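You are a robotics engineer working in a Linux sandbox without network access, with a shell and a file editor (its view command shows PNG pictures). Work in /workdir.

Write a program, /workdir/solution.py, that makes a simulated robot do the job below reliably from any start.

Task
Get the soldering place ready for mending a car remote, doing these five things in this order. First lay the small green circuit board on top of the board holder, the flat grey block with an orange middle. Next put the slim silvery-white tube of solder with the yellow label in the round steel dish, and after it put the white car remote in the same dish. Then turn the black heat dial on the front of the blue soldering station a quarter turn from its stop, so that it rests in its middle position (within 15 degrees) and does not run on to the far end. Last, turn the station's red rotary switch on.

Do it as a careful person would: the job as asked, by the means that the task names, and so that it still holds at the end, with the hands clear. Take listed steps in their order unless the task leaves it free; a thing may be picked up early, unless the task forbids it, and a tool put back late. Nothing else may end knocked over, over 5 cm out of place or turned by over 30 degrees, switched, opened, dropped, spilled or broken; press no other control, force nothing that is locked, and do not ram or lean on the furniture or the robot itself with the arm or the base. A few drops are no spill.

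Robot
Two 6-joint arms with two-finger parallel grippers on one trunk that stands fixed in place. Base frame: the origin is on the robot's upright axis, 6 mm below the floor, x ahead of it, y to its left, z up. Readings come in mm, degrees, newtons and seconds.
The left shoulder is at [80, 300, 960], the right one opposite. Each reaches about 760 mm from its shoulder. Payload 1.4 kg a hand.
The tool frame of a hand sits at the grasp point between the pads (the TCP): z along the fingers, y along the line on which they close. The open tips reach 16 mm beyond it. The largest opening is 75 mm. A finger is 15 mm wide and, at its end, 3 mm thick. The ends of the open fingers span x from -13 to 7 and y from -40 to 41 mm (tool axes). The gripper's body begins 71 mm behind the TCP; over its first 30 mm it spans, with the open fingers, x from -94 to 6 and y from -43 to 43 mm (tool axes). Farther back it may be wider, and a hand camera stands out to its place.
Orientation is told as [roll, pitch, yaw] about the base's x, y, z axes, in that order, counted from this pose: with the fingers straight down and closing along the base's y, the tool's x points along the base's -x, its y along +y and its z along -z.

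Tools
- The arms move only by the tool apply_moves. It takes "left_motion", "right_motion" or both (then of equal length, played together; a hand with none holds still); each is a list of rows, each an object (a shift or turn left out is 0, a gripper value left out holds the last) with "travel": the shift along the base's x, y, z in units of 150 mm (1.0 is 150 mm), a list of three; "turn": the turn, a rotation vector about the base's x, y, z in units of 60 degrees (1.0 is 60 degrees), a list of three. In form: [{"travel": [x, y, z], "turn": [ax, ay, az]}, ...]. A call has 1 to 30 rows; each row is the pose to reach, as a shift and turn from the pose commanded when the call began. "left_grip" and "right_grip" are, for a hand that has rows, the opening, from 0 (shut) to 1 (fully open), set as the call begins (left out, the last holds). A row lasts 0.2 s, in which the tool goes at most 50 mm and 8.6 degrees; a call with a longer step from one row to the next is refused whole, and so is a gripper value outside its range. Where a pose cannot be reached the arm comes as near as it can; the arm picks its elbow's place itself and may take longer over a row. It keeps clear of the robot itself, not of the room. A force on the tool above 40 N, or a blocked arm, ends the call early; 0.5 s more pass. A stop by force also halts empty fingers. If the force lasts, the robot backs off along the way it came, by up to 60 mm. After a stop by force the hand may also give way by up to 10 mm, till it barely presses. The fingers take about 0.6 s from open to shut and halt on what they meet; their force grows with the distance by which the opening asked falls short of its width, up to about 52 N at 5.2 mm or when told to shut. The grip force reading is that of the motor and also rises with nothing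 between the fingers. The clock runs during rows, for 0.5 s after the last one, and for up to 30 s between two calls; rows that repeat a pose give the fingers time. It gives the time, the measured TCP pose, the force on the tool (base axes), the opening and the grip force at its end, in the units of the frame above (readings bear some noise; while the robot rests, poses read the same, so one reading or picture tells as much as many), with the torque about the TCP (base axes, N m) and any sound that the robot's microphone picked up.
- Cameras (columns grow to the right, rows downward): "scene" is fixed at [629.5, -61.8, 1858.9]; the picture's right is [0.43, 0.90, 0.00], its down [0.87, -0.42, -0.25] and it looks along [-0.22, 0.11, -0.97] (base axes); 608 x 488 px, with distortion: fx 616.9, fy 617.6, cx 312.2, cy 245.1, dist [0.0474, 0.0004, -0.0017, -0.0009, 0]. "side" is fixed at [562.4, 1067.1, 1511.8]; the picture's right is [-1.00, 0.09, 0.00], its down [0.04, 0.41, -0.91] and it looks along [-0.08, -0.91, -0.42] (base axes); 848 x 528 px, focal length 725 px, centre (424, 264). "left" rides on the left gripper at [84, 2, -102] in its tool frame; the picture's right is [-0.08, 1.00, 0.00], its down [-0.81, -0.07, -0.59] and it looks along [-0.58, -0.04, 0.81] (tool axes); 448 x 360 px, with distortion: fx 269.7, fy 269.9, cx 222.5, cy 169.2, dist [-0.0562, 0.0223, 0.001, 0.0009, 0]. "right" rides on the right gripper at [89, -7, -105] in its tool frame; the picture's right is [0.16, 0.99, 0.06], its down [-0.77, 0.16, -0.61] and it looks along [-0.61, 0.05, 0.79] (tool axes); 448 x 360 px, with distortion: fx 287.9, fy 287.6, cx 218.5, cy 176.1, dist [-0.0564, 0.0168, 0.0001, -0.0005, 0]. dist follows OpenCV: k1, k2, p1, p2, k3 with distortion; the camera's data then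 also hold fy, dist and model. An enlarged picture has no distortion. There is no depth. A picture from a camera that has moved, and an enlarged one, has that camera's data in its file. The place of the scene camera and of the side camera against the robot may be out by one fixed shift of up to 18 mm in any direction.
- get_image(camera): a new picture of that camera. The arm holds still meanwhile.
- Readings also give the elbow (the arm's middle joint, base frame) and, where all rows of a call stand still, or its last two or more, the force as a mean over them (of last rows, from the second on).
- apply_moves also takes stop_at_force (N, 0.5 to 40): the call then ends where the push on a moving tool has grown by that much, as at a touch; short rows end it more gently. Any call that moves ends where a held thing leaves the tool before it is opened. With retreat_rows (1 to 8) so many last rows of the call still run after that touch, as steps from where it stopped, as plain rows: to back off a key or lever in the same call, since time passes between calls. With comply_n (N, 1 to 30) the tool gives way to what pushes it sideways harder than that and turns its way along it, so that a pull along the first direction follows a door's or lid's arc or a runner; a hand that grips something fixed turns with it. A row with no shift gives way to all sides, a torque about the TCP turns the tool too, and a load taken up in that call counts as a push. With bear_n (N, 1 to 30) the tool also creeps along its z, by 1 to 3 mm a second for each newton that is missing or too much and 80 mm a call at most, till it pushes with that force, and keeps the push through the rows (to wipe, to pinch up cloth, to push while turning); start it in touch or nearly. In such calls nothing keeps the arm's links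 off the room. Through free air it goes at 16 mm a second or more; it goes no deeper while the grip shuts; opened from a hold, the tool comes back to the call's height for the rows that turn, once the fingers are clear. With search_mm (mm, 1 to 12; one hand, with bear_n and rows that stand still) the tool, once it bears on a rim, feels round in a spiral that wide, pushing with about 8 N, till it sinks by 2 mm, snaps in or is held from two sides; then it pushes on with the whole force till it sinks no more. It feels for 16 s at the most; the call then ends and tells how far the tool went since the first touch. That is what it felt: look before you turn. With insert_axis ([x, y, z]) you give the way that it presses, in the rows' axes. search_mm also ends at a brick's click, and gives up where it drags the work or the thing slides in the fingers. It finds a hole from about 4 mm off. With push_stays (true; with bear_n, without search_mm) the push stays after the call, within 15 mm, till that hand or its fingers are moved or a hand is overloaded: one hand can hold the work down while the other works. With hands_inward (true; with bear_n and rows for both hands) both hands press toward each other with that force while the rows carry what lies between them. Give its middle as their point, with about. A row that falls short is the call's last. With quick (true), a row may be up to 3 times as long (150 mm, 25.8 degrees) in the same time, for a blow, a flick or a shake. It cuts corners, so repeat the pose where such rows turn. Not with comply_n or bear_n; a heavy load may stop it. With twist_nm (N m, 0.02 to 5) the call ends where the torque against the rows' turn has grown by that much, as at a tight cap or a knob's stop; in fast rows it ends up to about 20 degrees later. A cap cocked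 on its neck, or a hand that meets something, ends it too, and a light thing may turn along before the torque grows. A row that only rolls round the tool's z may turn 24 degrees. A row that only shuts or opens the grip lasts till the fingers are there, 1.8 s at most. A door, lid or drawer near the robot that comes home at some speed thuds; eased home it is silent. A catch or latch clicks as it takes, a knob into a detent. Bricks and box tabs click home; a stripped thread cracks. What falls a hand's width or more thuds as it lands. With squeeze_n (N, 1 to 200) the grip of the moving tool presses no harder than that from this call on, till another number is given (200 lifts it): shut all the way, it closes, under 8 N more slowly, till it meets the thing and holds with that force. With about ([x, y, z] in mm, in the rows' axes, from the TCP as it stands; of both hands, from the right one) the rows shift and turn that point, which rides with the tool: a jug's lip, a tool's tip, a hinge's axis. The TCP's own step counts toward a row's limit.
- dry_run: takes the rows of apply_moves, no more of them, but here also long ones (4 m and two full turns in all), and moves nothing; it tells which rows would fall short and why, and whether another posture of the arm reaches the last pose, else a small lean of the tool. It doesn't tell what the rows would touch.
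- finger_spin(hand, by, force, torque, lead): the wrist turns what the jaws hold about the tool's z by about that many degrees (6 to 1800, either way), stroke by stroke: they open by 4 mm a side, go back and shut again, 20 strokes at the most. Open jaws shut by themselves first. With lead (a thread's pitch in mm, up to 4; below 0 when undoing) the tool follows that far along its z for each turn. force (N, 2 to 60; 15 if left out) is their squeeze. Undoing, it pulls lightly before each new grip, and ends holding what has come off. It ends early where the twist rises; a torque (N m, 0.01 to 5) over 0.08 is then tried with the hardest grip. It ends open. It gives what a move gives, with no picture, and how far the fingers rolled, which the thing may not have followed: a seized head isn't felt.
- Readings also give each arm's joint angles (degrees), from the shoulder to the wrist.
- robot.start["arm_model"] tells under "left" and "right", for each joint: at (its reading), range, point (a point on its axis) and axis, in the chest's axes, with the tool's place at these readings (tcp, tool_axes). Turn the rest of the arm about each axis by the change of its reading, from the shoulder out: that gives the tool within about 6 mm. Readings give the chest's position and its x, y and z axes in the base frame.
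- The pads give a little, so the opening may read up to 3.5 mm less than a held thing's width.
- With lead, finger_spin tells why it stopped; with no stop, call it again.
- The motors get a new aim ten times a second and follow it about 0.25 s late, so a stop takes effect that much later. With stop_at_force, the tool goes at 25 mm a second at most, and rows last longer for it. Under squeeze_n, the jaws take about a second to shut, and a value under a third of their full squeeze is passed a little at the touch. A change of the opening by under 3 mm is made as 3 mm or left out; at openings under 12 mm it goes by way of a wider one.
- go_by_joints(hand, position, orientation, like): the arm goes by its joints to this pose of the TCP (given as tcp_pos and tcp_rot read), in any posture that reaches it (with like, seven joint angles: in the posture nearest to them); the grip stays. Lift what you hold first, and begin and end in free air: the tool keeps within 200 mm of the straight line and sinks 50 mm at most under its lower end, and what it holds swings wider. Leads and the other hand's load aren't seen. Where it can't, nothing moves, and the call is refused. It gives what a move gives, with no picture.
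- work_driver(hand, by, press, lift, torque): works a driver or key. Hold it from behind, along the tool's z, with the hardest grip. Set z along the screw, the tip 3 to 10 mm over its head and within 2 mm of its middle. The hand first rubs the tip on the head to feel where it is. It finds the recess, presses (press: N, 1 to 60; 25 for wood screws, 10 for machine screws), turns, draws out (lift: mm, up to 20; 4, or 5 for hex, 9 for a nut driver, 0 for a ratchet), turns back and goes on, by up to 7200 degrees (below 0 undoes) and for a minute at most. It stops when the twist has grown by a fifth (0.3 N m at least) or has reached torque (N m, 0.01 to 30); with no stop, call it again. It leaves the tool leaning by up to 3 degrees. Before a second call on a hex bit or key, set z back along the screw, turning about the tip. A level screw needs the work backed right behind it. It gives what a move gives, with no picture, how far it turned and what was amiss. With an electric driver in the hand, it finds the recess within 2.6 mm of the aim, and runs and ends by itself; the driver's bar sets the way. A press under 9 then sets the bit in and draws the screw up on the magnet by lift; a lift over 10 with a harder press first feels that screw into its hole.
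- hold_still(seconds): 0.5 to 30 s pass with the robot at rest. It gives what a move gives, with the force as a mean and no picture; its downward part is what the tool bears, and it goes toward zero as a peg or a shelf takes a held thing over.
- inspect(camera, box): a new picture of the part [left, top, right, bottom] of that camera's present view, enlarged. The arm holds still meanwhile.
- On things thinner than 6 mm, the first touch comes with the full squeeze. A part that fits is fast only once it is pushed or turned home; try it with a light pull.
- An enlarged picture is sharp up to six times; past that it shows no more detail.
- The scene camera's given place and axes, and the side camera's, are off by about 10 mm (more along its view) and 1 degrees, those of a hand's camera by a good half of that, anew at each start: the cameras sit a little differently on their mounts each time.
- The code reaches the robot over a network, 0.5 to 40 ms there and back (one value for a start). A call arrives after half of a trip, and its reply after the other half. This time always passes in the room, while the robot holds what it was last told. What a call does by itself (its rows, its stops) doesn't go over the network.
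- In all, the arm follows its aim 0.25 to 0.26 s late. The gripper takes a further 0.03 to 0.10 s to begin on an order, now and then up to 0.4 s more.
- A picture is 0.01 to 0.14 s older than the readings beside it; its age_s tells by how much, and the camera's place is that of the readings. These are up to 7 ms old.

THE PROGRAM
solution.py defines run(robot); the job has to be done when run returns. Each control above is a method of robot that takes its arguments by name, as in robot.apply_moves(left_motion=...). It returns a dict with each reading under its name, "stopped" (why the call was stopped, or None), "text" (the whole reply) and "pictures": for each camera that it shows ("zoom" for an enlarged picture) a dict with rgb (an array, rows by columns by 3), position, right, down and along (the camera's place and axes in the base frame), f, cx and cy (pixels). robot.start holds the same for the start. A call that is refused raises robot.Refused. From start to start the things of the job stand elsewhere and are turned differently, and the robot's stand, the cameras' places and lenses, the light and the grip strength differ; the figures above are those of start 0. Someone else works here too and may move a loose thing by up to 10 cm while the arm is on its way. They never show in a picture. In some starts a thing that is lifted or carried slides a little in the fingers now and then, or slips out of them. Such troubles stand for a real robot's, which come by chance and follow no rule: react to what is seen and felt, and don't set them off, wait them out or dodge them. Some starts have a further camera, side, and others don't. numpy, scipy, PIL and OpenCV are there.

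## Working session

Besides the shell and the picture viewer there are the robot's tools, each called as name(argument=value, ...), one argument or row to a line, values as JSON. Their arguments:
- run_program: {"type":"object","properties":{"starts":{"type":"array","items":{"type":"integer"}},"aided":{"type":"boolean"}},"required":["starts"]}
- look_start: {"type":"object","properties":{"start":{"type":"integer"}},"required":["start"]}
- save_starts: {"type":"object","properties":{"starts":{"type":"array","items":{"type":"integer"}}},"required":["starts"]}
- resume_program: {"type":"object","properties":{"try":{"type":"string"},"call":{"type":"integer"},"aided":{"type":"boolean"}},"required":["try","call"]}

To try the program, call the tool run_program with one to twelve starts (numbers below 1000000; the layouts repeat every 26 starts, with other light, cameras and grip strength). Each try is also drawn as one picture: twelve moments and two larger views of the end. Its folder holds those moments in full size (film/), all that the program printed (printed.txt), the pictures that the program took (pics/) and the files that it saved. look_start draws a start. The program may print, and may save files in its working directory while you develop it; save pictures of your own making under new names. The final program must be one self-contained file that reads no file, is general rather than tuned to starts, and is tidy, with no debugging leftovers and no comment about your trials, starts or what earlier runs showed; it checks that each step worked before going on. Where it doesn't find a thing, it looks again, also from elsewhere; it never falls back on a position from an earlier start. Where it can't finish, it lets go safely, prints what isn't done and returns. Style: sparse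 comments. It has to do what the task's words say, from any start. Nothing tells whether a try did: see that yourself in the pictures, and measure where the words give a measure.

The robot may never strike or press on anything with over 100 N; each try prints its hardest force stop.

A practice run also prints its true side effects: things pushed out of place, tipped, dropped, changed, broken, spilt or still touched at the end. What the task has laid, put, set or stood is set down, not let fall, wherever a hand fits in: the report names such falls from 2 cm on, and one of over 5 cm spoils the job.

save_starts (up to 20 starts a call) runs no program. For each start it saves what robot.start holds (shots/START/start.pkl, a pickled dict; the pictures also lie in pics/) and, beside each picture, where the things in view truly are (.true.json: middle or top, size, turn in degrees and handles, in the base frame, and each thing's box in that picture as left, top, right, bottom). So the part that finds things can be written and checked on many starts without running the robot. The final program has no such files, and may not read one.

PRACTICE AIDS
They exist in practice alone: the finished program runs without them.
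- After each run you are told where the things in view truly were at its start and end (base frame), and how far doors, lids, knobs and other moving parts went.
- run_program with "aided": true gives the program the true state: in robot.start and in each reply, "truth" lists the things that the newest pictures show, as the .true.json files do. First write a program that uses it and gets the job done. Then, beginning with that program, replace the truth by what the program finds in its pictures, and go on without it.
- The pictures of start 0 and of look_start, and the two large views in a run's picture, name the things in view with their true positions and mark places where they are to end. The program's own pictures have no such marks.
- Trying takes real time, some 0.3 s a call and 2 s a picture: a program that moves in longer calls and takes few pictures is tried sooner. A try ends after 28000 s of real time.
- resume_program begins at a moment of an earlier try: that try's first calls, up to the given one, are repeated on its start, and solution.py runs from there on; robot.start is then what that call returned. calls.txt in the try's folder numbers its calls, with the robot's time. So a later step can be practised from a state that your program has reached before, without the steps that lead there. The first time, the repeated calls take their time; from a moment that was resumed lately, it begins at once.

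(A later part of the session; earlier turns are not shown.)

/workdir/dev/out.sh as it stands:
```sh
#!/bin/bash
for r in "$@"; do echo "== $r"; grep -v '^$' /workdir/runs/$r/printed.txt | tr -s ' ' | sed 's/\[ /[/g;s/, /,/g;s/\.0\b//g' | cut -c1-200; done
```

run_program(
  starts=[182,183,185,186,187,188,190,193,194,195,196,199],
)

```text
start 182: the program ran to its end; ended at 460 s after 265 calls; force stops 0; side effects: none; picture: runs/028_start182/film.png
truly, at the start (base frame, mm): remote circuit board middle [496.0, -139.0, 907.0], turned 94.0 degrees; board holder middle [462.0, -231.0, 917.0], turned -39.0 degrees; solder dispenser middle [492.0, -69.0, 914.0], turned -175.0 degrees; steel parts dish middle [526.0, 208.0, 927.0], turned -172.0 degrees; car remote middle [455.0, 69.0, 913.0], turned 43.0 degrees; soldering heat dial middle [741.0, 95.0, 936.0], turned to 0.0 degrees (shut 0.0, open 180.0); soldering station switch middle [741.0, 37.0, 936.0], turned to 0.0 degrees (shut 0.0, open 90.0); grimy lock cylinder middle [433.0, 392.0, 922.0], turned 4.0 degrees; service bench pliers drawer middle [564.0, -325.0, 795.0], slid to 0.0 (shut 0.0, open 320.0); service bench drivers drawer middle [567.0, 420.0, 795.0], slid to 0.0 (shut 0.0, open 320.0); grimy lock cylinder middle [603.0, 353.0, 922.0], turned 16.0 degrees; ultrasonic start key middle [548.0, 538.0, 976.0], slid to -0.0 (shut 0.0, open 3.0); soldering iron lead middle [629.0, 85.0, 913.0]; iron rest middle [690.0, -173.0, 935.0], turned -90.0 degrees; soldering iron middle [690.0, -188.0, 955.0], turned -90.0 degrees
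truly, at the end (base frame, mm): remote circuit board middle [462.0, -232.0, 927.0], turned 141.0 degrees; board holder middle [462.0, -231.0, 917.0], turned -39.0 degrees; solder dispenser middle [528.0, 254.0, 928.0], turned 148.0 degrees; steel parts dish middle [521.0, 244.0, 927.0], turned -172.0 degrees; car remote middle [505.0, 220.0, 927.0], turned -27.0 degrees; soldering heat dial middle [738.0, 88.0, 936.0], turned to 90.1 degrees (shut 0.0, open 180.0); soldering station switch middle [741.0, 30.0, 936.0], turned to 90.0 degrees (shut 0.0, open 90.0); grimy lock cylinder middle [433.0, 392.0, 922.0], turned 4.0 degrees; ultrasonic start key middle [548.0, 538.0, 976.0], slid to -0.0 (shut 0.0, open 3.0); drill press guard middle [592.0, -738.0, 1011.0], turned to 0.0 degrees (shut 0.0, open 110.0); grimy lock cylinder middle [603.0, 353.0, 922.0], turned 16.0 degrees
truly, parts that move: soldering heat dial turns from 0 (shut) to 180 (open) degrees: 0 at the start, 0 to 90.4 on the way, 90.1 at the end; soldering station switch turns from 0 (shut) to 90 (open) degrees: 0 at the start, 0 to 90 on the way, 90 at the end; service bench pliers drawer slides from 0 (shut) to 320 (open) mm: 0 at the start, 0 to 0 on the way, 0 at the end; service bench drivers drawer slides from 0 (shut) to 320 (open) mm: 0 at the start, 0 to 0 on the way, 0 at the end; ultrasonic start key slides from 0 (shut) to 3 (open) mm: -0 at the start, -0 to -0 on the way, -0 at the end; drill press guard turns from 0 (shut) to 110 (open) degrees: 0 at the start, 0 to 0 on the way, 0 at the end; ultrasonic cleaner lid turns from 0 (shut) to 95 (open) degrees: -0 at the start, -0 to -0 on the way, -0 at the end; shell three drawer slides from 0 (shut) to 110 (open) mm: 0 at the start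, 0 to 0 on the way, 0 at the end

start 183: the program ran to its end; ended at 348 s after 212 calls; force stops 0; side effects: none; picture: runs/028_start183/film.png
truly, at the start (base frame, mm): remote circuit board middle [413.0, -120.0, 895.0], turned -157.0 degrees; board holder middle [438.0, -243.0, 905.0], turned 87.0 degrees; solder dispenser middle [582.0, -24.0, 902.0], turned 29.0 degrees; steel parts dish middle [543.0, 255.0, 918.0], turned 39.0 degrees; car remote middle [388.0, 201.0, 900.0], turned 55.0 degrees; soldering heat dial middle [700.0, 175.0, 924.0], turned to 0.0 degrees (shut 0.0, open 180.0); soldering station switch middle [704.0, 117.0, 924.0], turned to 0.0 degrees (shut 0.0, open 90.0); grimy lock cylinder middle [440.0, 414.0, 910.0], turned 85.0 degrees; service bench pliers drawer middle [554.0, -257.0, 783.0], slid to 0.0 (shut 0.0, open 320.0); grimy lock cylinder middle [427.0, 491.0, 910.0], turned -14.0 degrees; soldering iron lead middle [587.0, 151.0, 901.0]; service bench drivers drawer middle [502.0, 487.0, 783.0], slid to 0.0 (shut 0.0, open 320.0); iron rest middle [668.0, -96.0, 923.0], turned -86.0 degrees; soldering iron middle [669.0, -111.0, 943.0], turned -86.0 degrees
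truly, at the end (base frame, mm): remote circuit board middle [436.0, -241.0, 916.0], turned -93.0 degrees; board holder middle [438.0, -243.0, 905.0], turned 87.0 degrees; solder dispenser middle [553.0, 286.0, 919.0], turned 44.0 degrees; steel parts dish middle [543.0, 288.0, 918.0], turned 39.0 degrees; car remote middle [521.0, 316.0, 915.0], turned 46.0 degrees; soldering heat dial middle [700.0, 175.0, 924.0], turned to 89.3 degrees (shut 0.0, open 180.0); soldering station switch middle [704.0, 117.0, 924.0], turned to 89.0 degrees (shut 0.0, open 90.0); grimy lock cylinder middle [427.0, 491.0, 910.0], turned -14.0 degrees; grimy lock cylinder middle [440.0, 414.0, 910.0], turned 85.0 degrees; ultrasonic cleaner lid middle [588.0, 670.0, 1048.0], turned to -0.0 degrees (shut 0.0, open 95.0); drill press guard middle [612.0, -667.0, 999.0], turned to 0.0 degrees (shut 0.0, open 110.0)
truly, parts that move: soldering heat dial turns from 0 (shut) to 180 (open) degrees: 0 at the start, 0 to 89.3 on the way, 89.3 at the end; soldering station switch turns from 0 (shut) to 90 (open) degrees: 0 at the start, 0 to 89 on the way, 89 at the end; service bench pliers drawer slides from 0 (shut) to 320 (open) mm: 0 at the start, 0 to 0 on the way, 0 at the end; service bench drivers drawer slides from 0 (shut) to 320 (open) mm: 0 at the start, 0 to 0 on the way, 0 at the end; ultrasonic cleaner lid turns from 0 (shut) to 95 (open) degrees: -0 at the start, -0 to -0 on the way, -0 at the end; drill press guard turns from 0 (shut) to 110 (open) degrees: 0 at the start, 0 to 0 on the way, 0 at the end; shell one drawer slides from 0 (shut) to 110 (open) mm: 0 at the start, 0 to 0 on the way, 0 at the end; drill press chuck turns from 0 (shut) to 360 (open) degrees: 0 at the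 start, 0 to 0 on the way, 0 at the end

start 185: the program ran to its end; ended at 382 s after 230 calls; force stops 0; side effects: none; picture: runs/028_start185/film.png
truly, at the start (base frame, mm): remote circuit board middle [409.0, 50.0, 901.0], turned 109.0 degrees; board holder middle [578.0, -173.0, 910.0], turned -78.0 degrees; solder dispenser middle [542.0, -26.0, 907.0], turned 96.0 degrees; steel parts dish middle [588.0, 249.0, 924.0], turned 79.0 degrees; car remote middle [424.0, 116.0, 906.0], turned 102.0 degrees; soldering heat dial middle [708.0, 169.0, 929.0], turned to 0.0 degrees (shut 0.0, open 180.0); soldering station switch middle [713.0, 111.0, 929.0], turned to 0.0 degrees (shut 0.0, open 90.0); grimy lock cylinder middle [440.0, 391.0, 915.0], turned 49.0 degrees; grimy lock cylinder middle [467.0, 464.0, 915.0], turned 35.0 degrees; service bench pliers drawer middle [565.0, -264.0, 788.0], slid to 0.0 (shut 0.0, open 320.0); service bench drivers drawer middle [509.0, 479.0, 788.0], slid to 0.0 (shut 0.0, open 320.0); soldering iron lead middle [600.0, 146.0, 906.0]; ultrasonic start key middle [480.0, 595.0, 969.0], slid to -0.0 (shut 0.0, open 3.0); iron rest middle [678.0, -102.0, 928.0], turned -86.0 degrees; soldering iron middle [680.0, -117.0, 948.0], turned -86.0 degrees
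truly, at the end (base frame, mm): remote circuit board middle [578.0, -173.0, 920.0], turned 102.0 degrees; board holder middle [578.0, -173.0, 910.0], turned -78.0 degrees; solder dispenser middle [611.0, 289.0, 923.0], turned 163.0 degrees; steel parts dish middle [608.0, 276.0, 923.0], turned 74.0 degrees; car remote middle [600.0, 252.0, 924.0], turned 150.0 degrees; soldering heat dial middle [708.0, 170.0, 929.0], turned to 89.4 degrees (shut 0.0, open 180.0); soldering station switch middle [712.0, 112.0, 929.0], turned to 88.3 degrees (shut 0.0, open 90.0); grimy lock cylinder middle [440.0, 391.0, 915.0], turned 49.0 degrees; grimy lock cylinder middle [467.0, 464.0, 915.0], turned 35.0 degrees; ultrasonic start key middle [480.0, 595.0, 969.0], slid to -0.0 (shut 0.0, open 3.0); ultrasonic cleaner lid middle [594.0, 664.0, 1054.0], turned to -0.0 degrees (shut 0.0, open 95.0); drill press guard middle [626.0, -673.0, 1004.0], turned to 0.0 degrees (shut 0.0, open 110.0)
truly, parts that move: soldering heat dial turns from 0 (shut) to 180 (open) degrees: 0 at the start, 0 to 89.4 on the way, 89.4 at the end; soldering station switch turns from 0 (shut) to 90 (open) degrees: 0 at the start, 0 to 88.3 on the way, 88.3 at the end; service bench pliers drawer slides from 0 (shut) to 320 (open) mm: 0 at the start, 0 to 0 on the way, 0 at the end; service bench drivers drawer slides from 0 (shut) to 320 (open) mm: 0 at the start, 0 to 0 on the way, 0 at the end; ultrasonic start key slides from 0 (shut) to 3 (open) mm: -0 at the start, -0 to -0 on the way, -0 at the end; ultrasonic cleaner lid turns from 0 (shut) to 95 (open) degrees: -0 at the start, -0 to -0 on the way, -0 at the end; drill press guard turns from 0 (shut) to 110 (open) degrees: 0 at the start, 0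 to 0 on the way, 0 at the end; drill press chuck turns from 0 (shut) to 360 (open) degrees: 0 at the start, 0 to 0 on the way, 0 at the end

start 186: the program ran to its end; ended at 419 s after 236 calls; force stops 0; side effects: none; picture: runs/028_start186/film.png
truly, at the start (base frame, mm): remote circuit board middle [424.0, -105.0, 906.0], turned 81.0 degrees; board holder middle [492.0, -327.0, 915.0], turned 89.0 degrees; solder dispenser middle [527.0, -136.0, 912.0], turned 2.0 degrees; steel parts dish middle [603.0, 69.0, 927.0], turned -51.0 degrees; car remote middle [415.0, 33.0, 911.0], turned 146.0 degrees; soldering heat dial middle [730.0, 25.0, 934.0], turned to 0.0 degrees (shut 0.0, open 180.0); soldering station switch middle [729.0, -33.0, 934.0], turned to 0.0 degrees (shut 0.0, open 90.0); grimy lock cylinder middle [500.0, 254.0, 920.0], turned -55.0 degrees; grimy lock cylinder middle [556.0, 219.0, 920.0], turned 22.0 degrees; service bench drivers drawer middle [561.0, 353.0, 794.0], slid to 0.0 (shut 0.0, open 320.0); service bench pliers drawer middle [548.0, -392.0, 794.0], slid to 0.0 (shut 0.0, open 320.0); iron rest middle [675.0, -242.0, 933.0], turned -91.0 degrees; soldering iron middle [675.0, -257.0, 953.0], turned -91.0 degrees; soldering iron lead middle [619.0, 15.0, 911.0]
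truly, at the end (base frame, mm): remote circuit board middle [492.0, -327.0, 924.0], turned 89.0 degrees; board holder middle [492.0, -327.0, 915.0], turned 89.0 degrees; solder dispenser middle [615.0, 61.0, 929.0], turned 29.0 degrees; steel parts dish middle [604.0, 71.0, 928.0], turned -50.0 degrees; car remote middle [600.0, 99.0, 930.0], turned -162.0 degrees; soldering heat dial middle [730.0, 25.0, 934.0], turned to 90.2 degrees (shut 0.0, open 180.0); soldering station switch middle [729.0, -33.0, 934.0], turned to 90.0 degrees (shut 0.0, open 90.0); grimy lock cylinder middle [500.0, 254.0, 920.0], turned -55.0 degrees; service bench pliers drawer middle [548.0, -392.0, 794.0], slid to 0.0 (shut 0.0, open 320.0); grimy lock cylinder middle [556.0, 219.0, 920.0], turned 22.0 degrees
truly, parts that move: soldering heat dial turns from 0 (shut) to 180 (open) degrees: 0 at the start, 0 to 95.6 on the way, 90.2 at the end; soldering station switch turns from 0 (shut) to 90 (open) degrees: 0 at the start, 0 to 90 on the way, 90 at the end; service bench drivers drawer slides from 0 (shut) to 320 (open) mm: 0 at the start, 0 to 0 on the way, 0 at the end; service bench pliers drawer slides from 0 (shut) to 320 (open) mm: 0 at the start, 0 to 0 on the way, 0 at the end; ultrasonic start key slides from 0 (shut) to 3 (open) mm: -0 at the start, -0 to -0 on the way, -0 at the end; ultrasonic cleaner lid turns from 0 (shut) to 95 (open) degrees: -0 at the start, -0 to -0 on the way, -0 at the end; shell two drawer slides from 0 (shut) to 110 (open) mm: 0 at the start, 0 to 0 on the way, 0 at the end; shell three drawer slides from 0 (shut) to 110 (open) mm: 0 at the start, 0 to 0 on the way, 0 at the end

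start 187: the program ran to its end; ended at 293 s after 182 calls; force stops 0; side effects: none; picture: runs/028_start187/film.png
truly, at the start (base frame, mm): remote circuit board middle [379.0, -99.0, 894.0], turned 35.0 degrees; board holder middle [439.0, -383.0, 903.0], turned 47.0 degrees; solder dispenser middle [482.0, -127.0, 900.0], turned -18.0 degrees; steel parts dish middle [424.0, 161.0, 913.0], turned 86.0 degrees; car remote middle [401.0, 28.0, 899.0], turned 64.0 degrees; soldering heat dial middle [697.0, 49.0, 922.0], turned to 0.0 degrees (shut 0.0, open 180.0); soldering station switch middle [691.0, -9.0, 922.0], turned to 0.0 degrees (shut 0.0, open 90.0); grimy lock cylinder middle [479.0, 336.0, 908.0], turned 25.0 degrees; grimy lock cylinder middle [567.0, 323.0, 908.0], turned -13.0 degrees; service bench drivers drawer middle [554.0, 389.0, 782.0], slid to 0.0 (shut 0.0, open 320.0); service bench pliers drawer middle [481.0, -352.0, 782.0], slid to 0.0 (shut 0.0, open 320.0); drill press guard middle [469.0, -766.0, 997.0], turned to 0.0 degrees (shut 0.0, open 110.0); soldering iron lead middle [583.0, 52.0, 899.0]; drill press chuck middle [525.0, -766.0, 1115.0], turned to 0.0 degrees (shut 0.0, open 360.0); ultrasonic cleaner lid middle [670.0, 556.0, 1047.0], turned to -0.0 degrees (shut 0.0, open 95.0)
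truly, at the end (base frame, mm): remote circuit board middle [439.0, -383.0, 912.0], turned 47.0 degrees; board holder middle [439.0, -383.0, 903.0], turned 47.0 degrees; solder dispenser middle [431.0, 152.0, 914.0], turned 30.0 degrees; steel parts dish middle [424.0, 161.0, 913.0], turned 86.0 degrees; car remote middle [406.0, 183.0, 913.0], turned 32.0 degrees; soldering heat dial middle [697.0, 49.0, 922.0], turned to 88.9 degrees (shut 0.0, open 180.0); soldering station switch middle [691.0, -8.0, 922.0], turned to 88.1 degrees (shut 0.0, open 90.0); drill press guard middle [469.0, -766.0, 997.0], turned to 0.0 degrees (shut 0.0, open 110.0); service bench pliers drawer middle [481.0, -352.0, 782.0], slid to 0.0 (shut 0.0, open 320.0); drill press chuck middle [525.0, -766.0, 1115.0], turned to 0.0 degrees (shut 0.0, open 360.0); grimy lock cylinder middle [567.0, 323.0, 908.0], turned -13.0 degrees
truly, parts that move: soldering heat dial turns from 0 (shut) to 180 (open) degrees: 0 at the start, 0 to 88.9 on the way, 88.9 at the end; soldering station switch turns from 0 (shut) to 90 (open) degrees: 0 at the start, 0 to 88.1 on the way, 88.1 at the end; service bench drivers drawer slides from 0 (shut) to 320 (open) mm: 0 at the start, 0 to 0 on the way, 0 at the end; service bench pliers drawer slides from 0 (shut) to 320 (open) mm: 0 at the start, 0 to 0 on the way, 0 at the end; drill press guard turns from 0 (shut) to 110 (open) degrees: 0 at the start, 0 to 0 on the way, 0 at the end; drill press chuck turns from 0 (shut) to 360 (open) degrees: 0 at the start, 0 to 0 on the way, 0 at the end; ultrasonic cleaner lid turns from 0 (shut) to 95 (open) degrees: -0 at the start, -0 to -0 on the way, -0 at the end; shell four drawer slides from 0 (shut) to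 110 (open) mm: 0 at the start, 0 to 0 on the way, 0 at the end

start 188: the program ran to its end; ended at 348 s after 210 calls; force stops 0; side effects: none; picture: runs/028_start188/film.png
truly, at the start (base frame, mm): remote circuit board middle [513.0, -200.0, 894.0], turned -52.0 degrees; board holder middle [462.0, -349.0, 904.0], turned -133.0 degrees; solder dispenser middle [539.0, -101.0, 901.0], turned -1.0 degrees; steel parts dish middle [452.0, 51.0, 915.0], turned 153.0 degrees; car remote middle [412.0, -116.0, 899.0], turned 29.0 degrees; soldering heat dial middle [724.0, 19.0, 923.0], turned to 0.0 degrees (shut 0.0, open 180.0); soldering station switch middle [721.0, -39.0, 923.0], turned to 0.0 degrees (shut 0.0, open 90.0); grimy lock cylinder middle [560.0, 233.0, 909.0], turned 83.0 degrees; service bench pliers drawer middle [526.0, -391.0, 782.0], slid to 0.0 (shut 0.0, open 320.0); service bench drivers drawer middle [567.0, 353.0, 782.0], slid to 0.0 (shut 0.0, open 320.0); iron rest middle [660.0, -246.0, 922.0], turned -93.0 degrees; soldering iron middle [659.0, -261.0, 942.0], turned -93.0 degrees; soldering iron lead middle [606.0, 8.0, 900.0]
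truly, at the end (base frame, mm): remote circuit board middle [462.0, -352.0, 915.0], turned 47.0 degrees; board holder middle [462.0, -349.0, 904.0], turned -133.0 degrees; solder dispenser middle [458.0, 41.0, 916.0], turned 28.0 degrees; steel parts dish middle [452.0, 51.0, 915.0], turned 153.0 degrees; car remote middle [438.0, 75.0, 914.0], turned 30.0 degrees; soldering heat dial middle [725.0, 18.0, 923.0], turned to 90.0 degrees (shut 0.0, open 180.0); soldering station switch middle [722.0, -40.0, 923.0], turned to 90.0 degrees (shut 0.0, open 90.0); service bench pliers drawer middle [526.0, -391.0, 782.0], slid to 0.0 (shut 0.0, open 320.0); drill press guard middle [533.0, -805.0, 998.0], turned to 0.0 degrees (shut 0.0, open 110.0); grimy lock cylinder middle [560.0, 233.0, 909.0], turned 83.0 degrees
truly, parts that move: soldering heat dial turns from 0 (shut) to 180 (open) degrees: 0 at the start, 0 to 90 on the way, 90 at the end; soldering station switch turns from 0 (shut) to 90 (open) degrees: 0 at the start, 0 to 90 on the way, 90 at the end; service bench pliers drawer slides from 0 (shut) to 320 (open) mm: 0 at the start, 0 to 0 on the way, 0 at the end; service bench drivers drawer slides from 0 (shut) to 320 (open) mm: 0 at the start, 0 to 0 on the way, 0 at the end; drill press guard turns from 0 (shut) to 110 (open) degrees: 0 at the start, 0 to 0 on the way, 0 at the end; ultrasonic cleaner lid turns from 0 (shut) to 95 (open) degrees: -0 at the start, -0 to -0 on the way, -0 at the end; ultrasonic start key slides from 0 (shut) to 3 (open) mm: -0 at the start, -0 to -0 on the way, -0 at the end; strike five drawer slides from 0 (shut) to 110 (open) mm: 0 at the start, 0 to 0 on the way, 0 at the end

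start 190: the program ran to its end; ended at 298 s after 185 calls; force stops 0; side effects: none; picture: runs/028_start190/film.png
truly, at the start (base frame, mm): remote circuit board middle [395.0, -152.0, 902.0], turned 59.0 degrees; board holder middle [430.0, -260.0, 912.0], turned 162.0 degrees; solder dispenser middle [433.0, -30.0, 909.0], turned -25.0 degrees; steel parts dish middle [540.0, 185.0, 923.0], turned -81.0 degrees; car remote middle [439.0, 53.0, 908.0], turned -104.0 degrees; soldering heat dial middle [732.0, 65.0, 931.0], turned to 0.0 degrees (shut 0.0, open 180.0); soldering station switch middle [728.0, 7.0, 931.0], turned to 0.0 degrees (shut 0.0, open 90.0); grimy lock cylinder middle [485.0, 411.0, 917.0], turned 52.0 degrees; service bench pliers drawer middle [524.0, -340.0, 790.0], slid to 0.0 (shut 0.0, open 320.0); grimy lock cylinder middle [608.0, 346.0, 917.0], turned 47.0 degrees; service bench drivers drawer middle [583.0, 403.0, 790.0], slid to 0.0 (shut 0.0, open 320.0); iron rest middle [661.0, -198.0, 930.0], turned -94.0 degrees; soldering iron middle [660.0, -213.0, 950.0], turned -95.0 degrees; soldering iron lead middle [629.0, 59.0, 908.0]
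truly, at the end (base frame, mm): remote circuit board middle [429.0, -260.0, 921.0], turned -18.0 degrees; board holder middle [430.0, -260.0, 912.0], turned 162.0 degrees; solder dispenser middle [547.0, 197.0, 923.0], turned -29.0 degrees; steel parts dish middle [539.0, 185.0, 923.0], turned -82.0 degrees; car remote middle [528.0, 161.0, 922.0], turned -28.0 degrees; soldering heat dial middle [732.0, 64.0, 931.0], turned to 90.0 degrees (shut 0.0, open 180.0); soldering station switch middle [728.0, 6.0, 931.0], turned to 90.0 degrees (shut 0.0, open 90.0); grimy lock cylinder middle [485.0, 411.0, 917.0], turned 52.0 degrees; drill press guard middle [521.0, -754.0, 1006.0], turned to 0.0 degrees (shut 0.0, open 110.0); service bench pliers drawer middle [524.0, -340.0, 790.0], slid to 0.0 (shut 0.0, open 320.0); grimy lock cylinder middle [608.0, 346.0, 917.0], turned 47.0 degrees
truly, parts that move: soldering heat dial turns from 0 (shut) to 180 (open) degrees: 0 at the start, 0 to 90 on the way, 90 at the end; soldering station switch turns from 0 (shut) to 90 (open) degrees: 0 at the start, 0 to 90 on the way, 90 at the end; service bench pliers drawer slides from 0 (shut) to 320 (open) mm: 0 at the start, 0 to 0 on the way, 0 at the end; service bench drivers drawer slides from 0 (shut) to 320 (open) mm: 0 at the start, 0 to 0 on the way, 0 at the end; drill press guard turns from 0 (shut) to 110 (open) degrees: 0 at the start, 0 to 0 on the way, 0 at the end; ultrasonic start key slides from 0 (shut) to 3 (open) mm: -0 at the start, -0 to -0 on the way, -0 at the end; shell three drawer slides from 0 (shut) to 110 (open) mm: 0 at the start, 0 to 0 on the way, 0 at the end; strike five drawer slides from 0 (shut) to 110 (open) mm: 0 at the start, 0 to 0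 on the way, 0 at the end

start 193: the program ran to its end; ended at 450 s after 257 calls; force stops 0; side effects: none; picture: runs/028_start193/film.png
truly, at the start (base frame, mm): remote circuit board middle [416.0, -195.0, 905.0], turned -78.0 degrees; board holder middle [547.0, -337.0, 914.0], turned -170.0 degrees; solder dispenser middle [442.0, -34.0, 911.0], turned -132.0 degrees; steel parts dish middle [538.0, 137.0, 924.0], turned -99.0 degrees; car remote middle [385.0, 130.0, 910.0], turned 107.0 degrees; soldering heat dial middle [697.0, 136.0, 933.0], turned to 0.0 degrees (shut 0.0, open 180.0); soldering station switch middle [701.0, 78.0, 933.0], turned to 0.0 degrees (shut 0.0, open 90.0); grimy lock cylinder middle [450.0, 447.0, 919.0], turned 39.0 degrees; service bench pliers drawer middle [551.0, -296.0, 792.0], slid to 0.0 (shut 0.0, open 320.0); ultrasonic start key middle [473.0, 564.0, 973.0], slid to -0.0 (shut 0.0, open 3.0); grimy lock cylinder middle [448.0, 340.0, 919.0], turned 8.0 degrees; service bench drivers drawer middle [500.0, 448.0, 792.0], slid to 0.0 (shut 0.0, open 320.0); sponge middle [391.0, 809.0, 920.0]; ultrasonic cleaner lid middle [587.0, 632.0, 1058.0], turned to -0.0 degrees (shut 0.0, open 95.0); iron rest middle [666.0, -135.0, 932.0], turned -86.0 degrees; soldering iron middle [667.0, -150.0, 952.0], turned -86.0 degrees
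truly, at the end (base frame, mm): remote circuit board middle [549.0, -337.0, 925.0], turned 11.0 degrees; board holder middle [547.0, -337.0, 914.0], turned -170.0 degrees; solder dispenser middle [546.0, 138.0, 928.0], turned -68.0 degrees; steel parts dish middle [538.0, 134.0, 928.0], turned -95.0 degrees; car remote middle [512.0, 119.0, 929.0], turned 116.0 degrees; soldering heat dial middle [697.0, 136.0, 933.0], turned to 88.6 degrees (shut 0.0, open 180.0); soldering station switch middle [701.0, 78.0, 933.0], turned to 90.0 degrees (shut 0.0, open 90.0); ultrasonic start key middle [473.0, 564.0, 973.0], slid to -0.0 (shut 0.0, open 3.0); grimy lock cylinder middle [450.0, 447.0, 919.0], turned 39.0 degrees; grimy lock cylinder middle [448.0, 340.0, 919.0], turned 8.0 degrees; sponge middle [391.0, 809.0, 920.0]; ultrasonic cleaner lid middle [587.0, 632.0, 1058.0], turned to -0.0 degrees (shut 0.0, open 95.0); drill press guard middle [608.0, -706.0, 1008.0], turned to 0.0 degrees (shut 0.0, open 110.0)
truly, parts that move: soldering heat dial turns from 0 (shut) to 180 (open) degrees: 0 at the start, 0 to 88.6 on the way, 88.6 at the end; soldering station switch turns from 0 (shut) to 90 (open) degrees: 0 at the start, 0 to 90 on the way, 90 at the end; service bench pliers drawer slides from 0 (shut) to 320 (open) mm: 0 at the start, 0 to 0 on the way, 0 at the end; ultrasonic start key slides from 0 (shut) to 3 (open) mm: -0 at the start, -0 to -0 on the way, -0 at the end; service bench drivers drawer slides from 0 (shut) to 320 (open) mm: 0 at the start, 0 to 0 on the way, 0 at the end; ultrasonic cleaner lid turns from 0 (shut) to 95 (open) degrees: -0 at the start, -0 to -0 on the way, -0 at the end; drill press guard turns from 0 (shut) to 110 (open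) degrees: 0 at the start, 0 to 0 on the way, 0 at the end; drill press chuck turns from 0 (shut) to 360 (open) degrees: 0 at the start, 0 to 0 on the way, 0 at the end

start 194: the program ran to its end; ended at 453 s after 257 calls; force stops 0; side effects: none; picture: runs/028_start194/film.png
truly, at the start (base frame, mm): remote circuit board middle [427.0, -289.0, 897.0], turned -165.0 degrees; board holder middle [514.0, -408.0, 907.0], turned 68.0 degrees; solder dispenser middle [575.0, -215.0, 904.0], turned -75.0 degrees; steel parts dish middle [558.0, -30.0, 917.0], turned -100.0 degrees; car remote middle [422.0, 90.0, 902.0], turned 0.0 degrees; soldering heat dial middle [731.0, -8.0, 926.0], turned to 0.0 degrees (shut 0.0, open 180.0); soldering station switch middle [728.0, -66.0, 926.0], turned to 0.0 degrees (shut 0.0, open 90.0); grimy lock cylinder middle [453.0, 299.0, 912.0], turned 30.0 degrees; grimy lock cylinder middle [583.0, 278.0, 912.0], turned 94.0 degrees; service bench drivers drawer middle [573.0, 325.0, 785.0], slid to 0.0 (shut 0.0, open 320.0); ultrasonic start key middle [560.0, 444.0, 966.0], slid to -0.0 (shut 0.0, open 3.0); service bench pliers drawer middle [534.0, -419.0, 785.0], slid to 0.0 (shut 0.0, open 320.0); soldering iron lead middle [613.0, -21.0, 903.0]; sponge middle [508.0, 697.0, 912.0]
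truly, at the end (base frame, mm): remote circuit board middle [514.0, -408.0, 917.0], turned -112.0 degrees; board holder middle [514.0, -408.0, 907.0], turned 68.0 degrees; solder dispenser middle [563.0, -24.0, 922.0], turned -27.0 degrees; steel parts dish middle [555.0, -36.0, 921.0], turned -111.0 degrees; car remote middle [544.0, -61.0, 921.0], turned -24.0 degrees; soldering heat dial middle [731.0, -8.0, 926.0], turned to 90.0 degrees (shut 0.0, open 180.0); soldering station switch middle [728.0, -66.0, 926.0], turned to 90.0 degrees (shut 0.0, open 90.0); grimy lock cylinder middle [453.0, 299.0, 912.0], turned 30.0 degrees; ultrasonic start key middle [560.0, 444.0, 966.0], slid to -0.0 (shut 0.0, open 3.0); sponge middle [508.0, 697.0, 912.0]; service bench pliers drawer middle [534.0, -419.0, 785.0], slid to 0.0 (shut 0.0, open 320.0); grimy lock cylinder middle [583.0, 278.0, 912.0], turned 94.0 degrees
truly, parts that move: soldering heat dial turns from 0 (shut) to 180 (open) degrees: 0 at the start, 0 to 90 on the way, 90 at the end; soldering station switch turns from 0 (shut) to 90 (open) degrees: 0 at the start, 0 to 90 on the way, 90 at the end; service bench drivers drawer slides from 0 (shut) to 320 (open) mm: 0 at the start, 0 to 0 on the way, 0 at the end; ultrasonic start key slides from 0 (shut) to 3 (open) mm: -0 at the start, -0 to -0 on the way, -0 at the end; service bench pliers drawer slides from 0 (shut) to 320 (open) mm: 0 at the start, 0 to 0 on the way, 0 at the end; ultrasonic cleaner lid turns from 0 (shut) to 95 (open) degrees: -0 at the start, -0 to -0 on the way, -0 at the end; drill press guard turns from 0 (shut) to 110 (open) degrees: 0 at the start, 0 to 0 on the way, 0 at the end; shell one drawer slides from 0 (shut) to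 110 (open) mm: 0 at the start, 0 to 0 on the way, 0 at the end

start 195: the program ran to its end; ended at 369 s after 223 calls; force stops 0; side effects: none; picture: runs/028_start195/film.png
truly, at the start (base frame, mm): remote circuit board middle [429.0, -159.0, 902.0], turned 39.0 degrees; board holder middle [597.0, -144.0, 912.0], turned 94.0 degrees; solder dispenser middle [532.0, -6.0, 908.0], turned -37.0 degrees; steel parts dish middle [563.0, 259.0, 925.0], turned -10.0 degrees; car remote middle [414.0, 230.0, 907.0], turned 171.0 degrees; soldering heat dial middle [717.0, 177.0, 930.0], turned to 0.0 degrees (shut 0.0, open 180.0); soldering station switch middle [721.0, 119.0, 930.0], turned to 0.0 degrees (shut 0.0, open 90.0); grimy lock cylinder middle [412.0, 478.0, 916.0], turned 15.0 degrees; service bench pliers drawer middle [570.0, -254.0, 790.0], slid to 0.0 (shut 0.0, open 320.0); grimy lock cylinder middle [573.0, 393.0, 916.0], turned 75.0 degrees; service bench drivers drawer middle [519.0, 489.0, 790.0], slid to 0.0 (shut 0.0, open 320.0); soldering iron lead middle [601.0, 152.0, 907.0]; ultrasonic start key middle [492.0, 605.0, 970.0], slid to -0.0 (shut 0.0, open 3.0); iron rest middle [685.0, -94.0, 929.0], turned -86.0 degrees; soldering iron middle [686.0, -109.0, 949.0], turned -86.0 degrees
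truly, at the end (base frame, mm): remote circuit board middle [599.0, -144.0, 921.0], turned 94.0 degrees; board holder middle [597.0, -144.0, 912.0], turned 94.0 degrees; solder dispenser middle [563.0, 282.0, 926.0], turned 8.0 degrees; steel parts dish middle [561.0, 289.0, 924.0], turned -18.0 degrees; car remote middle [554.0, 321.0, 922.0], turned -171.0 degrees; soldering heat dial middle [717.0, 177.0, 930.0], turned to 89.5 degrees (shut 0.0, open 180.0); soldering station switch middle [720.0, 119.0, 930.0], turned to 88.4 degrees (shut 0.0, open 90.0); grimy lock cylinder middle [412.0, 478.0, 916.0], turned 15.0 degrees; ultrasonic start key middle [492.0, 605.0, 970.0], slid to -0.0 (shut 0.0, open 3.0); grimy lock cylinder middle [573.0, 393.0, 916.0], turned 75.0 degrees; sponge middle [410.0, 850.0, 917.0]; ultrasonic cleaner lid middle [606.0, 673.0, 1055.0], turned to -0.0 degrees (shut 0.0, open 95.0); drill press guard middle [628.0, -664.0, 1005.0], turned to 0.0 degrees (shut 0.0, open 110.0)
truly, parts that move: soldering heat dial turns from 0 (shut) to 180 (open) degrees: 0 at the start, 0 to 90 on the way, 89.5 at the end; soldering station switch turns from 0 (shut) to 90 (open) degrees: 0 at the start, 0 to 88.4 on the way, 88.4 at the end; service bench pliers drawer slides from 0 (shut) to 320 (open) mm: 0 at the start, 0 to 0 on the way, 0 at the end; service bench drivers drawer slides from 0 (shut) to 320 (open) mm: 0 at the start, 0 to 0 on the way, 0 at the end; ultrasonic start key slides from 0 (shut) to 3 (open) mm: -0 at the start, -0 to -0 on the way, -0 at the end; ultrasonic cleaner lid turns from 0 (shut) to 95 (open) degrees: -0 at the start, -0 to -0 on the way, -0 at the end; drill press guard turns from 0 (shut) to 110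 (open) degrees: 0 at the start, 0 to 0 on the way, 0 at the end; drill press chuck turns from 0 (shut) to 360 (open) degrees: 0 at the start, 0 to 0 on the way, 0 at the end

start 196: the program ran to its end; ended at 468 s after 280 calls; force stops 0; side effects: none; picture: runs/028_start196/film.png
truly, at the start (base frame, mm): remote circuit board middle [426.0, -251.0, 907.0], turned -95.0 degrees; board holder middle [502.0, -320.0, 916.0], turned -22.0 degrees; solder dispenser middle [500.0, -149.0, 913.0], turned 143.0 degrees; steel parts dish middle [554.0, 62.0, 926.0], turned 177.0 degrees; car remote middle [430.0, 26.0, 912.0], turned -23.0 degrees; soldering heat dial middle [719.0, 48.0, 935.0], turned to 0.0 degrees (shut 0.0, open 180.0); soldering station switch middle [719.0, -10.0, 935.0], turned to 0.0 degrees (shut 0.0, open 90.0); grimy lock cylinder middle [423.0, 382.0, 921.0], turned 47.0 degrees; service bench drivers drawer middle [540.0, 371.0, 795.0], slid to 0.0 (shut 0.0, open 320.0); service bench pliers drawer middle [547.0, -374.0, 795.0], slid to 0.0 (shut 0.0, open 320.0); iron rest middle [671.0, -220.0, 934.0], turned -89.0 degrees; soldering iron middle [671.0, -235.0, 954.0], turned -89.0 degrees; soldering iron lead middle [602.0, 31.0, 912.0]
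truly, at the end (base frame, mm): remote circuit board middle [503.0, -320.0, 925.0], turned 158.0 degrees; board holder middle [502.0, -320.0, 916.0], turned -22.0 degrees; solder dispenser middle [558.0, 50.0, 931.0], turned -149.0 degrees; steel parts dish middle [552.0, 59.0, 930.0], turned 174.0 degrees; car remote middle [539.0, 86.0, 928.0], turned 30.0 degrees; soldering heat dial middle [718.0, 48.0, 935.0], turned to 89.6 degrees (shut 0.0, open 180.0); soldering station switch middle [719.0, -10.0, 935.0], turned to 90.0 degrees (shut 0.0, open 90.0); ultrasonic cleaner lid middle [637.0, 550.0, 1060.0], turned to -0.0 degrees (shut 0.0, open 95.0); service bench pliers drawer middle [547.0, -374.0, 795.0], slid to 0.0 (shut 0.0, open 320.0)
truly, parts that move: soldering heat dial turns from 0 (shut) to 180 (open) degrees: 0 at the start, 0 to 89.6 on the way, 89.6 at the end; soldering station switch turns from 0 (shut) to 90 (open) degrees: 0 at the start, 0 to 90 on the way, 90 at the end; service bench drivers drawer slides from 0 (shut) to 320 (open) mm: 0 at the start, 0 to 0 on the way, 0 at the end; service bench pliers drawer slides from 0 (shut) to 320 (open) mm: 0 at the start, 0 to 0 on the way, 0 at the end; ultrasonic cleaner lid turns from 0 (shut) to 95 (open) degrees: -0 at the start, -0 to -0 on the way, -0 at the end; ultrasonic start key slides from 0 (shut) to 3 (open) mm: -0 at the start, -0 to -0 on the way, -0 at the end; strike five drawer slides from 0 (shut) to 110 (open) mm: 0 at the start, 0 to 0 on the way, 0 at the end; shell four drawer slides from 0 (shut) to 110 (open) mm: 0 at the start, 0 to 0 on the way, 0 at the end

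start 199: the program ran to its end; ended at 430 s after 258 calls; force stops 0; side effects: none; picture: runs/028_start199/film.png
truly, at the start (base frame, mm): remote circuit board middle [421.0, -50.0, 907.0], turned -102.0 degrees; board holder middle [397.0, -261.0, 916.0], turned 107.0 degrees; solder dispenser middle [506.0, -96.0, 913.0], turned -132.0 degrees; steel parts dish middle [621.0, 201.0, 929.0], turned -142.0 degrees; car remote middle [423.0, 98.0, 912.0], turned -89.0 degrees; soldering heat dial middle [732.0, 126.0, 935.0], turned to 0.0 degrees (shut 0.0, open 180.0); soldering station switch middle [726.0, 68.0, 935.0], turned to 0.0 degrees (shut 0.0, open 90.0); grimy lock cylinder middle [461.0, 440.0, 921.0], turned 26.0 degrees; drill press guard middle [501.0, -689.0, 1010.0], turned to 0.0 degrees (shut 0.0, open 110.0); grimy lock cylinder middle [624.0, 407.0, 921.0], turned 54.0 degrees; soldering iron lead middle [620.0, 125.0, 912.0]; drill press chuck middle [557.0, -689.0, 1128.0], turned to 0.0 degrees (shut 0.0, open 360.0); service bench drivers drawer middle [590.0, 466.0, 794.0], slid to 0.0 (shut 0.0, open 320.0); service bench pliers drawer middle [514.0, -275.0, 794.0], slid to 0.0 (shut 0.0, open 320.0); drill press switch middle [497.0, -683.0, 1275.0], turned to 0.0 degrees (shut 0.0, open 90.0); drill press feed middle [551.0, -749.0, 1165.0], slid to -0.0 (shut 0.0, open 85.0)
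truly, at the end (base frame, mm): remote circuit board middle [396.0, -263.0, 927.0], turned 107.0 degrees; board holder middle [397.0, -261.0, 916.0], turned 107.0 degrees; solder dispenser middle [643.0, 240.0, 932.0], turned -11.0 degrees; steel parts dish middle [638.0, 233.0, 930.0], turned -140.0 degrees; car remote middle [633.0, 203.0, 927.0], turned -25.0 degrees; soldering heat dial middle [707.0, 127.0, 935.0], turned to 89.4 degrees (shut 0.0, open 180.0); soldering station switch middle [703.0, 70.0, 935.0], turned to 88.3 degrees (shut 0.0, open 90.0); grimy lock cylinder middle [461.0, 440.0, 921.0], turned 26.0 degrees; drill press guard middle [501.0, -689.0, 1010.0], turned to 0.0 degrees (shut 0.0, open 110.0); drill press chuck middle [557.0, -689.0, 1128.0], turned to 0.0 degrees (shut 0.0, open 360.0); drill press switch middle [497.0, -683.0, 1275.0], turned to 0.0 degrees (shut 0.0, open 90.0); drill press feed middle [551.0, -749.0, 1165.0], slid to -0.0 (shut 0.0, open 85.0); lock cylinder middle [375.0, -891.0, 921.0], turned -6.0 degrees; grimy lock cylinder middle [624.0, 407.0, 921.0], turned 54.0 degrees
truly, parts that move: soldering heat dial turns from 0 (shut) to 180 (open) degrees: 0 at the start, 0 to 89.4 on the way, 89.4 at the end; soldering station switch turns from 0 (shut) to 90 (open) degrees: 0 at the start, 0 to 88.3 on the way, 88.3 at the end; drill press guard turns from 0 (shut) to 110 (open) degrees: 0 at the start, 0 to 0 on the way, 0 at the end; drill press chuck turns from 0 (shut) to 360 (open) degrees: 0 at the start, 0 to 0 on the way, 0 at the end; service bench drivers drawer slides from 0 (shut) to 320 (open) mm: 0 at the start, 0 to 0 on the way, 0 at the end; service bench pliers drawer slides from 0 (shut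) to 320 (open) mm: 0 at the start, 0 to 0 on the way, 0 at the end; drill press switch turns from 0 (shut) to 90 (open) degrees: 0 at the start, 0 to 0 on the way, 0 at the end; drill press feed slides from 0 (shut) to 85 (open) mm: -0 at the start, -0 to -0 on the way, -0 at the end
```

```bash
cd /workdir && cp dev/sol.py data/sol_028.py; cat > dev/brief.sh <<'EOF'
#!/bin/bash
cd /workdir; for d in runs/$1_*; do dev/out.sh $(basename $d) | grep -E '^==|!!|CRASH|Gave|Not done|no pinch|pinched|^plan|^shift|shut|rubbed|^scene' | grep -v 'heard: click$' | sed -E 's/ z \[.*//;s/^scene.*\] /tips /;s/(pinched|shut) ([0-9.]+) .*/\1 \2/;s/plan [a-z]+ //;s/shift steel dish/sh/;s/ cost//' | cut -c1-70 | tr '\n' ';' | sed 's/\. / /g;s/\.\]/]/g'; echo; done
EOF
chmod +x dev/brief.sh; dev/brief.sh 028; cat dev/tilt.py dev/bd.py
```

```text
== 028_start182;tips 2;board right 24; shut 42.9; rubbed [0 -0.9 3 ];tube left 21; shut 15.2;remote left 13; shut 31.8;sh [0 38 0] 0; shut 3; pinched 26.6; pinched 7.8; pinched 13.3; pinched 8.9;
== 028_start183;tips 2;board right 0;board right 3; shut 25; rubbed [-1.3 -1.2 1.7];tube left 53; shut 15.5;remote left 12; shut 31.5;sh [0 38 0] 2; shut 2.6; pinched 7.9; pinched 9.5;
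== 028_start185;tips 2;board right 39; shut 42.9; rubbed [1 -0.6 1.6];tube left 25; shut 15.5;remote left 15; shut 31.4; !! 121 stopped in row 7 (left hand): the held thing left the tool; th;remote left 15; shut 32.3;sh [19 33 0] 0; shut 2.6; pinched 7.9; pinched 9.6;
== 028_start186;tips 2;board right 23; shut 42.9; rubbed [-0 -0.3 1.1];tube left 42; shut 15.4;remote left 25; shut 31.5;sh [-113 65 0] 0; shut 4.6; pinched 28.7; pinched 36.3;sh [111 -67 0] 0; shut 4.8;
== 028_start187;tips 2;board right 0; shut 25; rubbed [-1.9 0.7 0.1];tube right 9; shut 15.3;remote left 10; shut 31.2; pinched 7.3; pinched 9.9;
== 028_start188;tips 2;board right 6; shut 24.8; rubbed [-0.2 0.3 4.3];tube right 6; shut 15.2;remote right 16; shut 32.2; pinched 7.1; !! 139 stopped in row 5 (left hand): the held thing left the tool; th; pinched 27.9; pinched 35.6;
== 028_start190;tips 2;board right 2; shut 24.8; rubbed [-0.7 1.1 0.6];tube left 4; shut 15.4;remote left 7; shut 31.5; pinched 27.3; pinched 35.3;
== 028_start193;tips 2;board right 6; shut 25.1; rubbed [-0.6 -0.2 2.4];tube left 30; shut 15.7;remote left 17; shut 31.6;sh [-113 -65 0] 0; shut 4.9; pinched 8.9; no pinch [13.9 -5.7 -1 ]; pinched 36.2;sh [101 49 0] 0; shut 4.3;
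== 028_start194;tips 2;board right 24; shut 0;board right 24; shut 42.9; rubbed [0.3 -1.4 3.4];tube right 42; shut 15.4;remote right 19; shut 31.6;sh [-113 65 0] 0; shut 3.2; pinched 27.8; pinched 34.5;sh [110 -71 0] 0; shut 2.6;
== 028_start195;tips 2;board right 29; shut 42.9; rubbed [0.9 -2.1 3.1];tube left 8; shut 15.2;remote left 13; shut 31.4;sh [19 33 0] 6; shut 4;sh [-17 10 0] 0; shut 5; pinched 8.2; pinched 10.2;
== 028_start196;tips 2;board right 3; shut 25.1; rubbed [-0.8 0 0.2];tube right 19; shut 15.2;remote left 20; shut 31.5;sh [-130 0 0] 0; shut 2.7; pinched 8.4; pinched 10.6; pinched 35.7;sh [117 -9 0] 1; shut 2.7;
== 028_start199;tips 2;board right 3; shut 25; rubbed [0.3 -0.5 2.5];tube right 15; shut 15.3;tube left 9; shut 15.3;remote left 24;remote left 24; shut 32;sh [19 33 0] 2; shut 4.9; pinched 7; pinched 7.5; pinched 9.6;
import pickle,glob,sys,numpy as np
for r in sorted(glob.glob(f'/workdir/runs/{sys.argv[1]}*')):
    log=pickle.load(open(r+'/log.pkl','rb'));T={}
    for n,kw,o in log: T.update({t['name']:t for t in o.get('truth') or []})
    b,h=T['remote circuit board'],T['board holder']
    print(r[-3:],'tilt',b['tilt'],np.subtract(b['foot_top_z'],h['foot_top_z'][1]),h['size'],[(T[n]['tilt'],int(T[n]['foot_top_z'][0]-h['foot_top_z'][0])) for n in('steel parts dish','solder dispenser','car remote')])
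import sys
from replay import *
ims=[]
for run in sys.argv[1:]:
    p=restore(run,'1');rig=p.rig;h=p.place.holder
    _,vs=views(run,rig.scene_fit,[a.fit for a in rig.arms])
    vs=[v for v in vs if v.cam=='scene' and v.zoom and v.lens[0,0]>2000 and np.linalg.norm(v.project(h.foot)-v.size/2)<60]
    for v in (vs[0],vs[-1]): ims.append(rect(v,h.foot+20*UP,heading(h.yaw),heading(h.yaw-90),-45,45,-35,35,4,100))
save(ims,cols=4)
```

```bash
cd /workdir/dev && python3 bd.py 028_start183 028_start188 028_start193 028_start199 027_start201 028_start182 028_start186 028_start195; ./out.sh 028_start188 | sed -n '/checkpoint 3/,$p' | cut -c1-140 | head -24; ./out.sh 028_start194 | sed -n '/checkpoint 0/,/checkpoint 1/p'| cut -c1-140;  ./out.sh 028_start199 | sed -n '/checkpoint 1/,/checkpoint 2/p'| cut -c1-140
```

```text
checkpoint 3 125
 displaced [0. -0.] [0. -0.] [736. 48. 924.] 1 []
room 162 [0. 0. 0.] [0. 0. 0.]
 stroke left heat dial 73 [(-15,31),(-15,31),(-15,30),(-10,28),(-5,25),(0,22),(0,19),(0,18),(0,16),(0,16),(0,16)]
 match left False [0.81 0.78 1319. ] None
 sight heat dial [0.1 -1.2 2.3] -2 [0.71 0.91]
 sight heat dial [0.1 2.6 -0.9] -2 [0.81 0.75]
 at [0.5 0.3 -0.3] j3 35.2
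 pinched 7.1 [1.6 -0.3 0.5]
 !! 139 stopped in row 5 (left hand): the held thing left the tool; the commanded pose is now the 
 worked 0 [-7.6 6.4 -14.4] [-59.4 20.1 16. ]
 sight heat dial [-0.2 -3. 1.1] -1 [0.76 0.91]
 displaced [0. 0.] [0. -1.] [736. 47. 924.] 2 []
room 165 [0. 0. 0.] [0. 0. 0.]
 stroke left heat dial ends 78 [(-5,16),(-5,16),(-5,16),(-5,18),(-5,21),(0,24),(0,27)]
 sight heat dial [-0. 0.7 0.4] -1 [0.81 0.86]
 sight heat dial [-0.4 2.2 -1.5] -1 [0.8 0.81]
 sight heat dial [-0.1 0.7 -0.4] -0 [0.84 0.82]
 at [1. -0.5 0.4] j3 78.5
 pinched 27.9 [1.2 -0.4 0.4]
 worked 27.9 [3.7 -4.9 -0.1] [-1. -1.3 -1.5]
 !! 170 heard: click
 sight heat dial [0.5 -4.3 4.1] 89 [0.69 0.84]
 displaced [0. 0.] [0. -1.] [736. 47. 924.] 2 []
checkpoint 0 47
plan circuit board right cost 24 z [0. 0.31 -0.95] None
 confirm circuit board 0.85 [0.1 0.4 0. ] -0.9
 shut 0 [-1. -0.8 -0.6]
 fit circuit board 0.99 [435.63 -370.42 899. ] 18.06 [44. 26.] [8.6 -87.2 0. ]
plan circuit board right cost 24 z [-0. -0.31 -0.95] None
 confirm circuit board 0.95 [0.2 -0.7 0. ] -0.1
 shut 42.9 [-1.4 -0.4 -0.8]
 carry cost 12
 confirm board holder 0.98 [1.2 -0.5 0. ] -0.2
 set down [-0.9 -0. -1.5] 42.9
 rubbed [0.3 -1.4 3.4]
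 fit circuit board 0.98 [518.82 -403.39 913. ] 69.33 [44. 26.] [1.1 -1.7 -11.5]
 fit circuit board 0.97 [517.32 -402.27 918. ] 68.9 [44. 26.] [-1.5 1.1 5. ]
checkpoint 1 97
checkpoint 1 75
 relay 15 direct 74
plan solder tube right cost 15 z [-0.41 0. -0.91] (array([[440.,-60.,910.]]),array([270.]))
 confirm solder tube 0.95 [1.6 1.7 0. ] 0.8
 shut 15.3 [0.6 -0.2 -4.8]
 carry cost 3
 set down [0.2 1.5 1.1] 15.3
plan solder tube left cost 9 z [0.59 0. -0.81] None
 confirm solder tube 0.94 [0.5 -2.8 0. ] -0.5
 shut 15.3 [-0. -0. 1.6]
 carry cost 11
 confirm steel dish 0.87 [3.2 -4. 0. ] 0
 set down [1.4 0.1 6.1] 15.3
checkpoint 2 122
```

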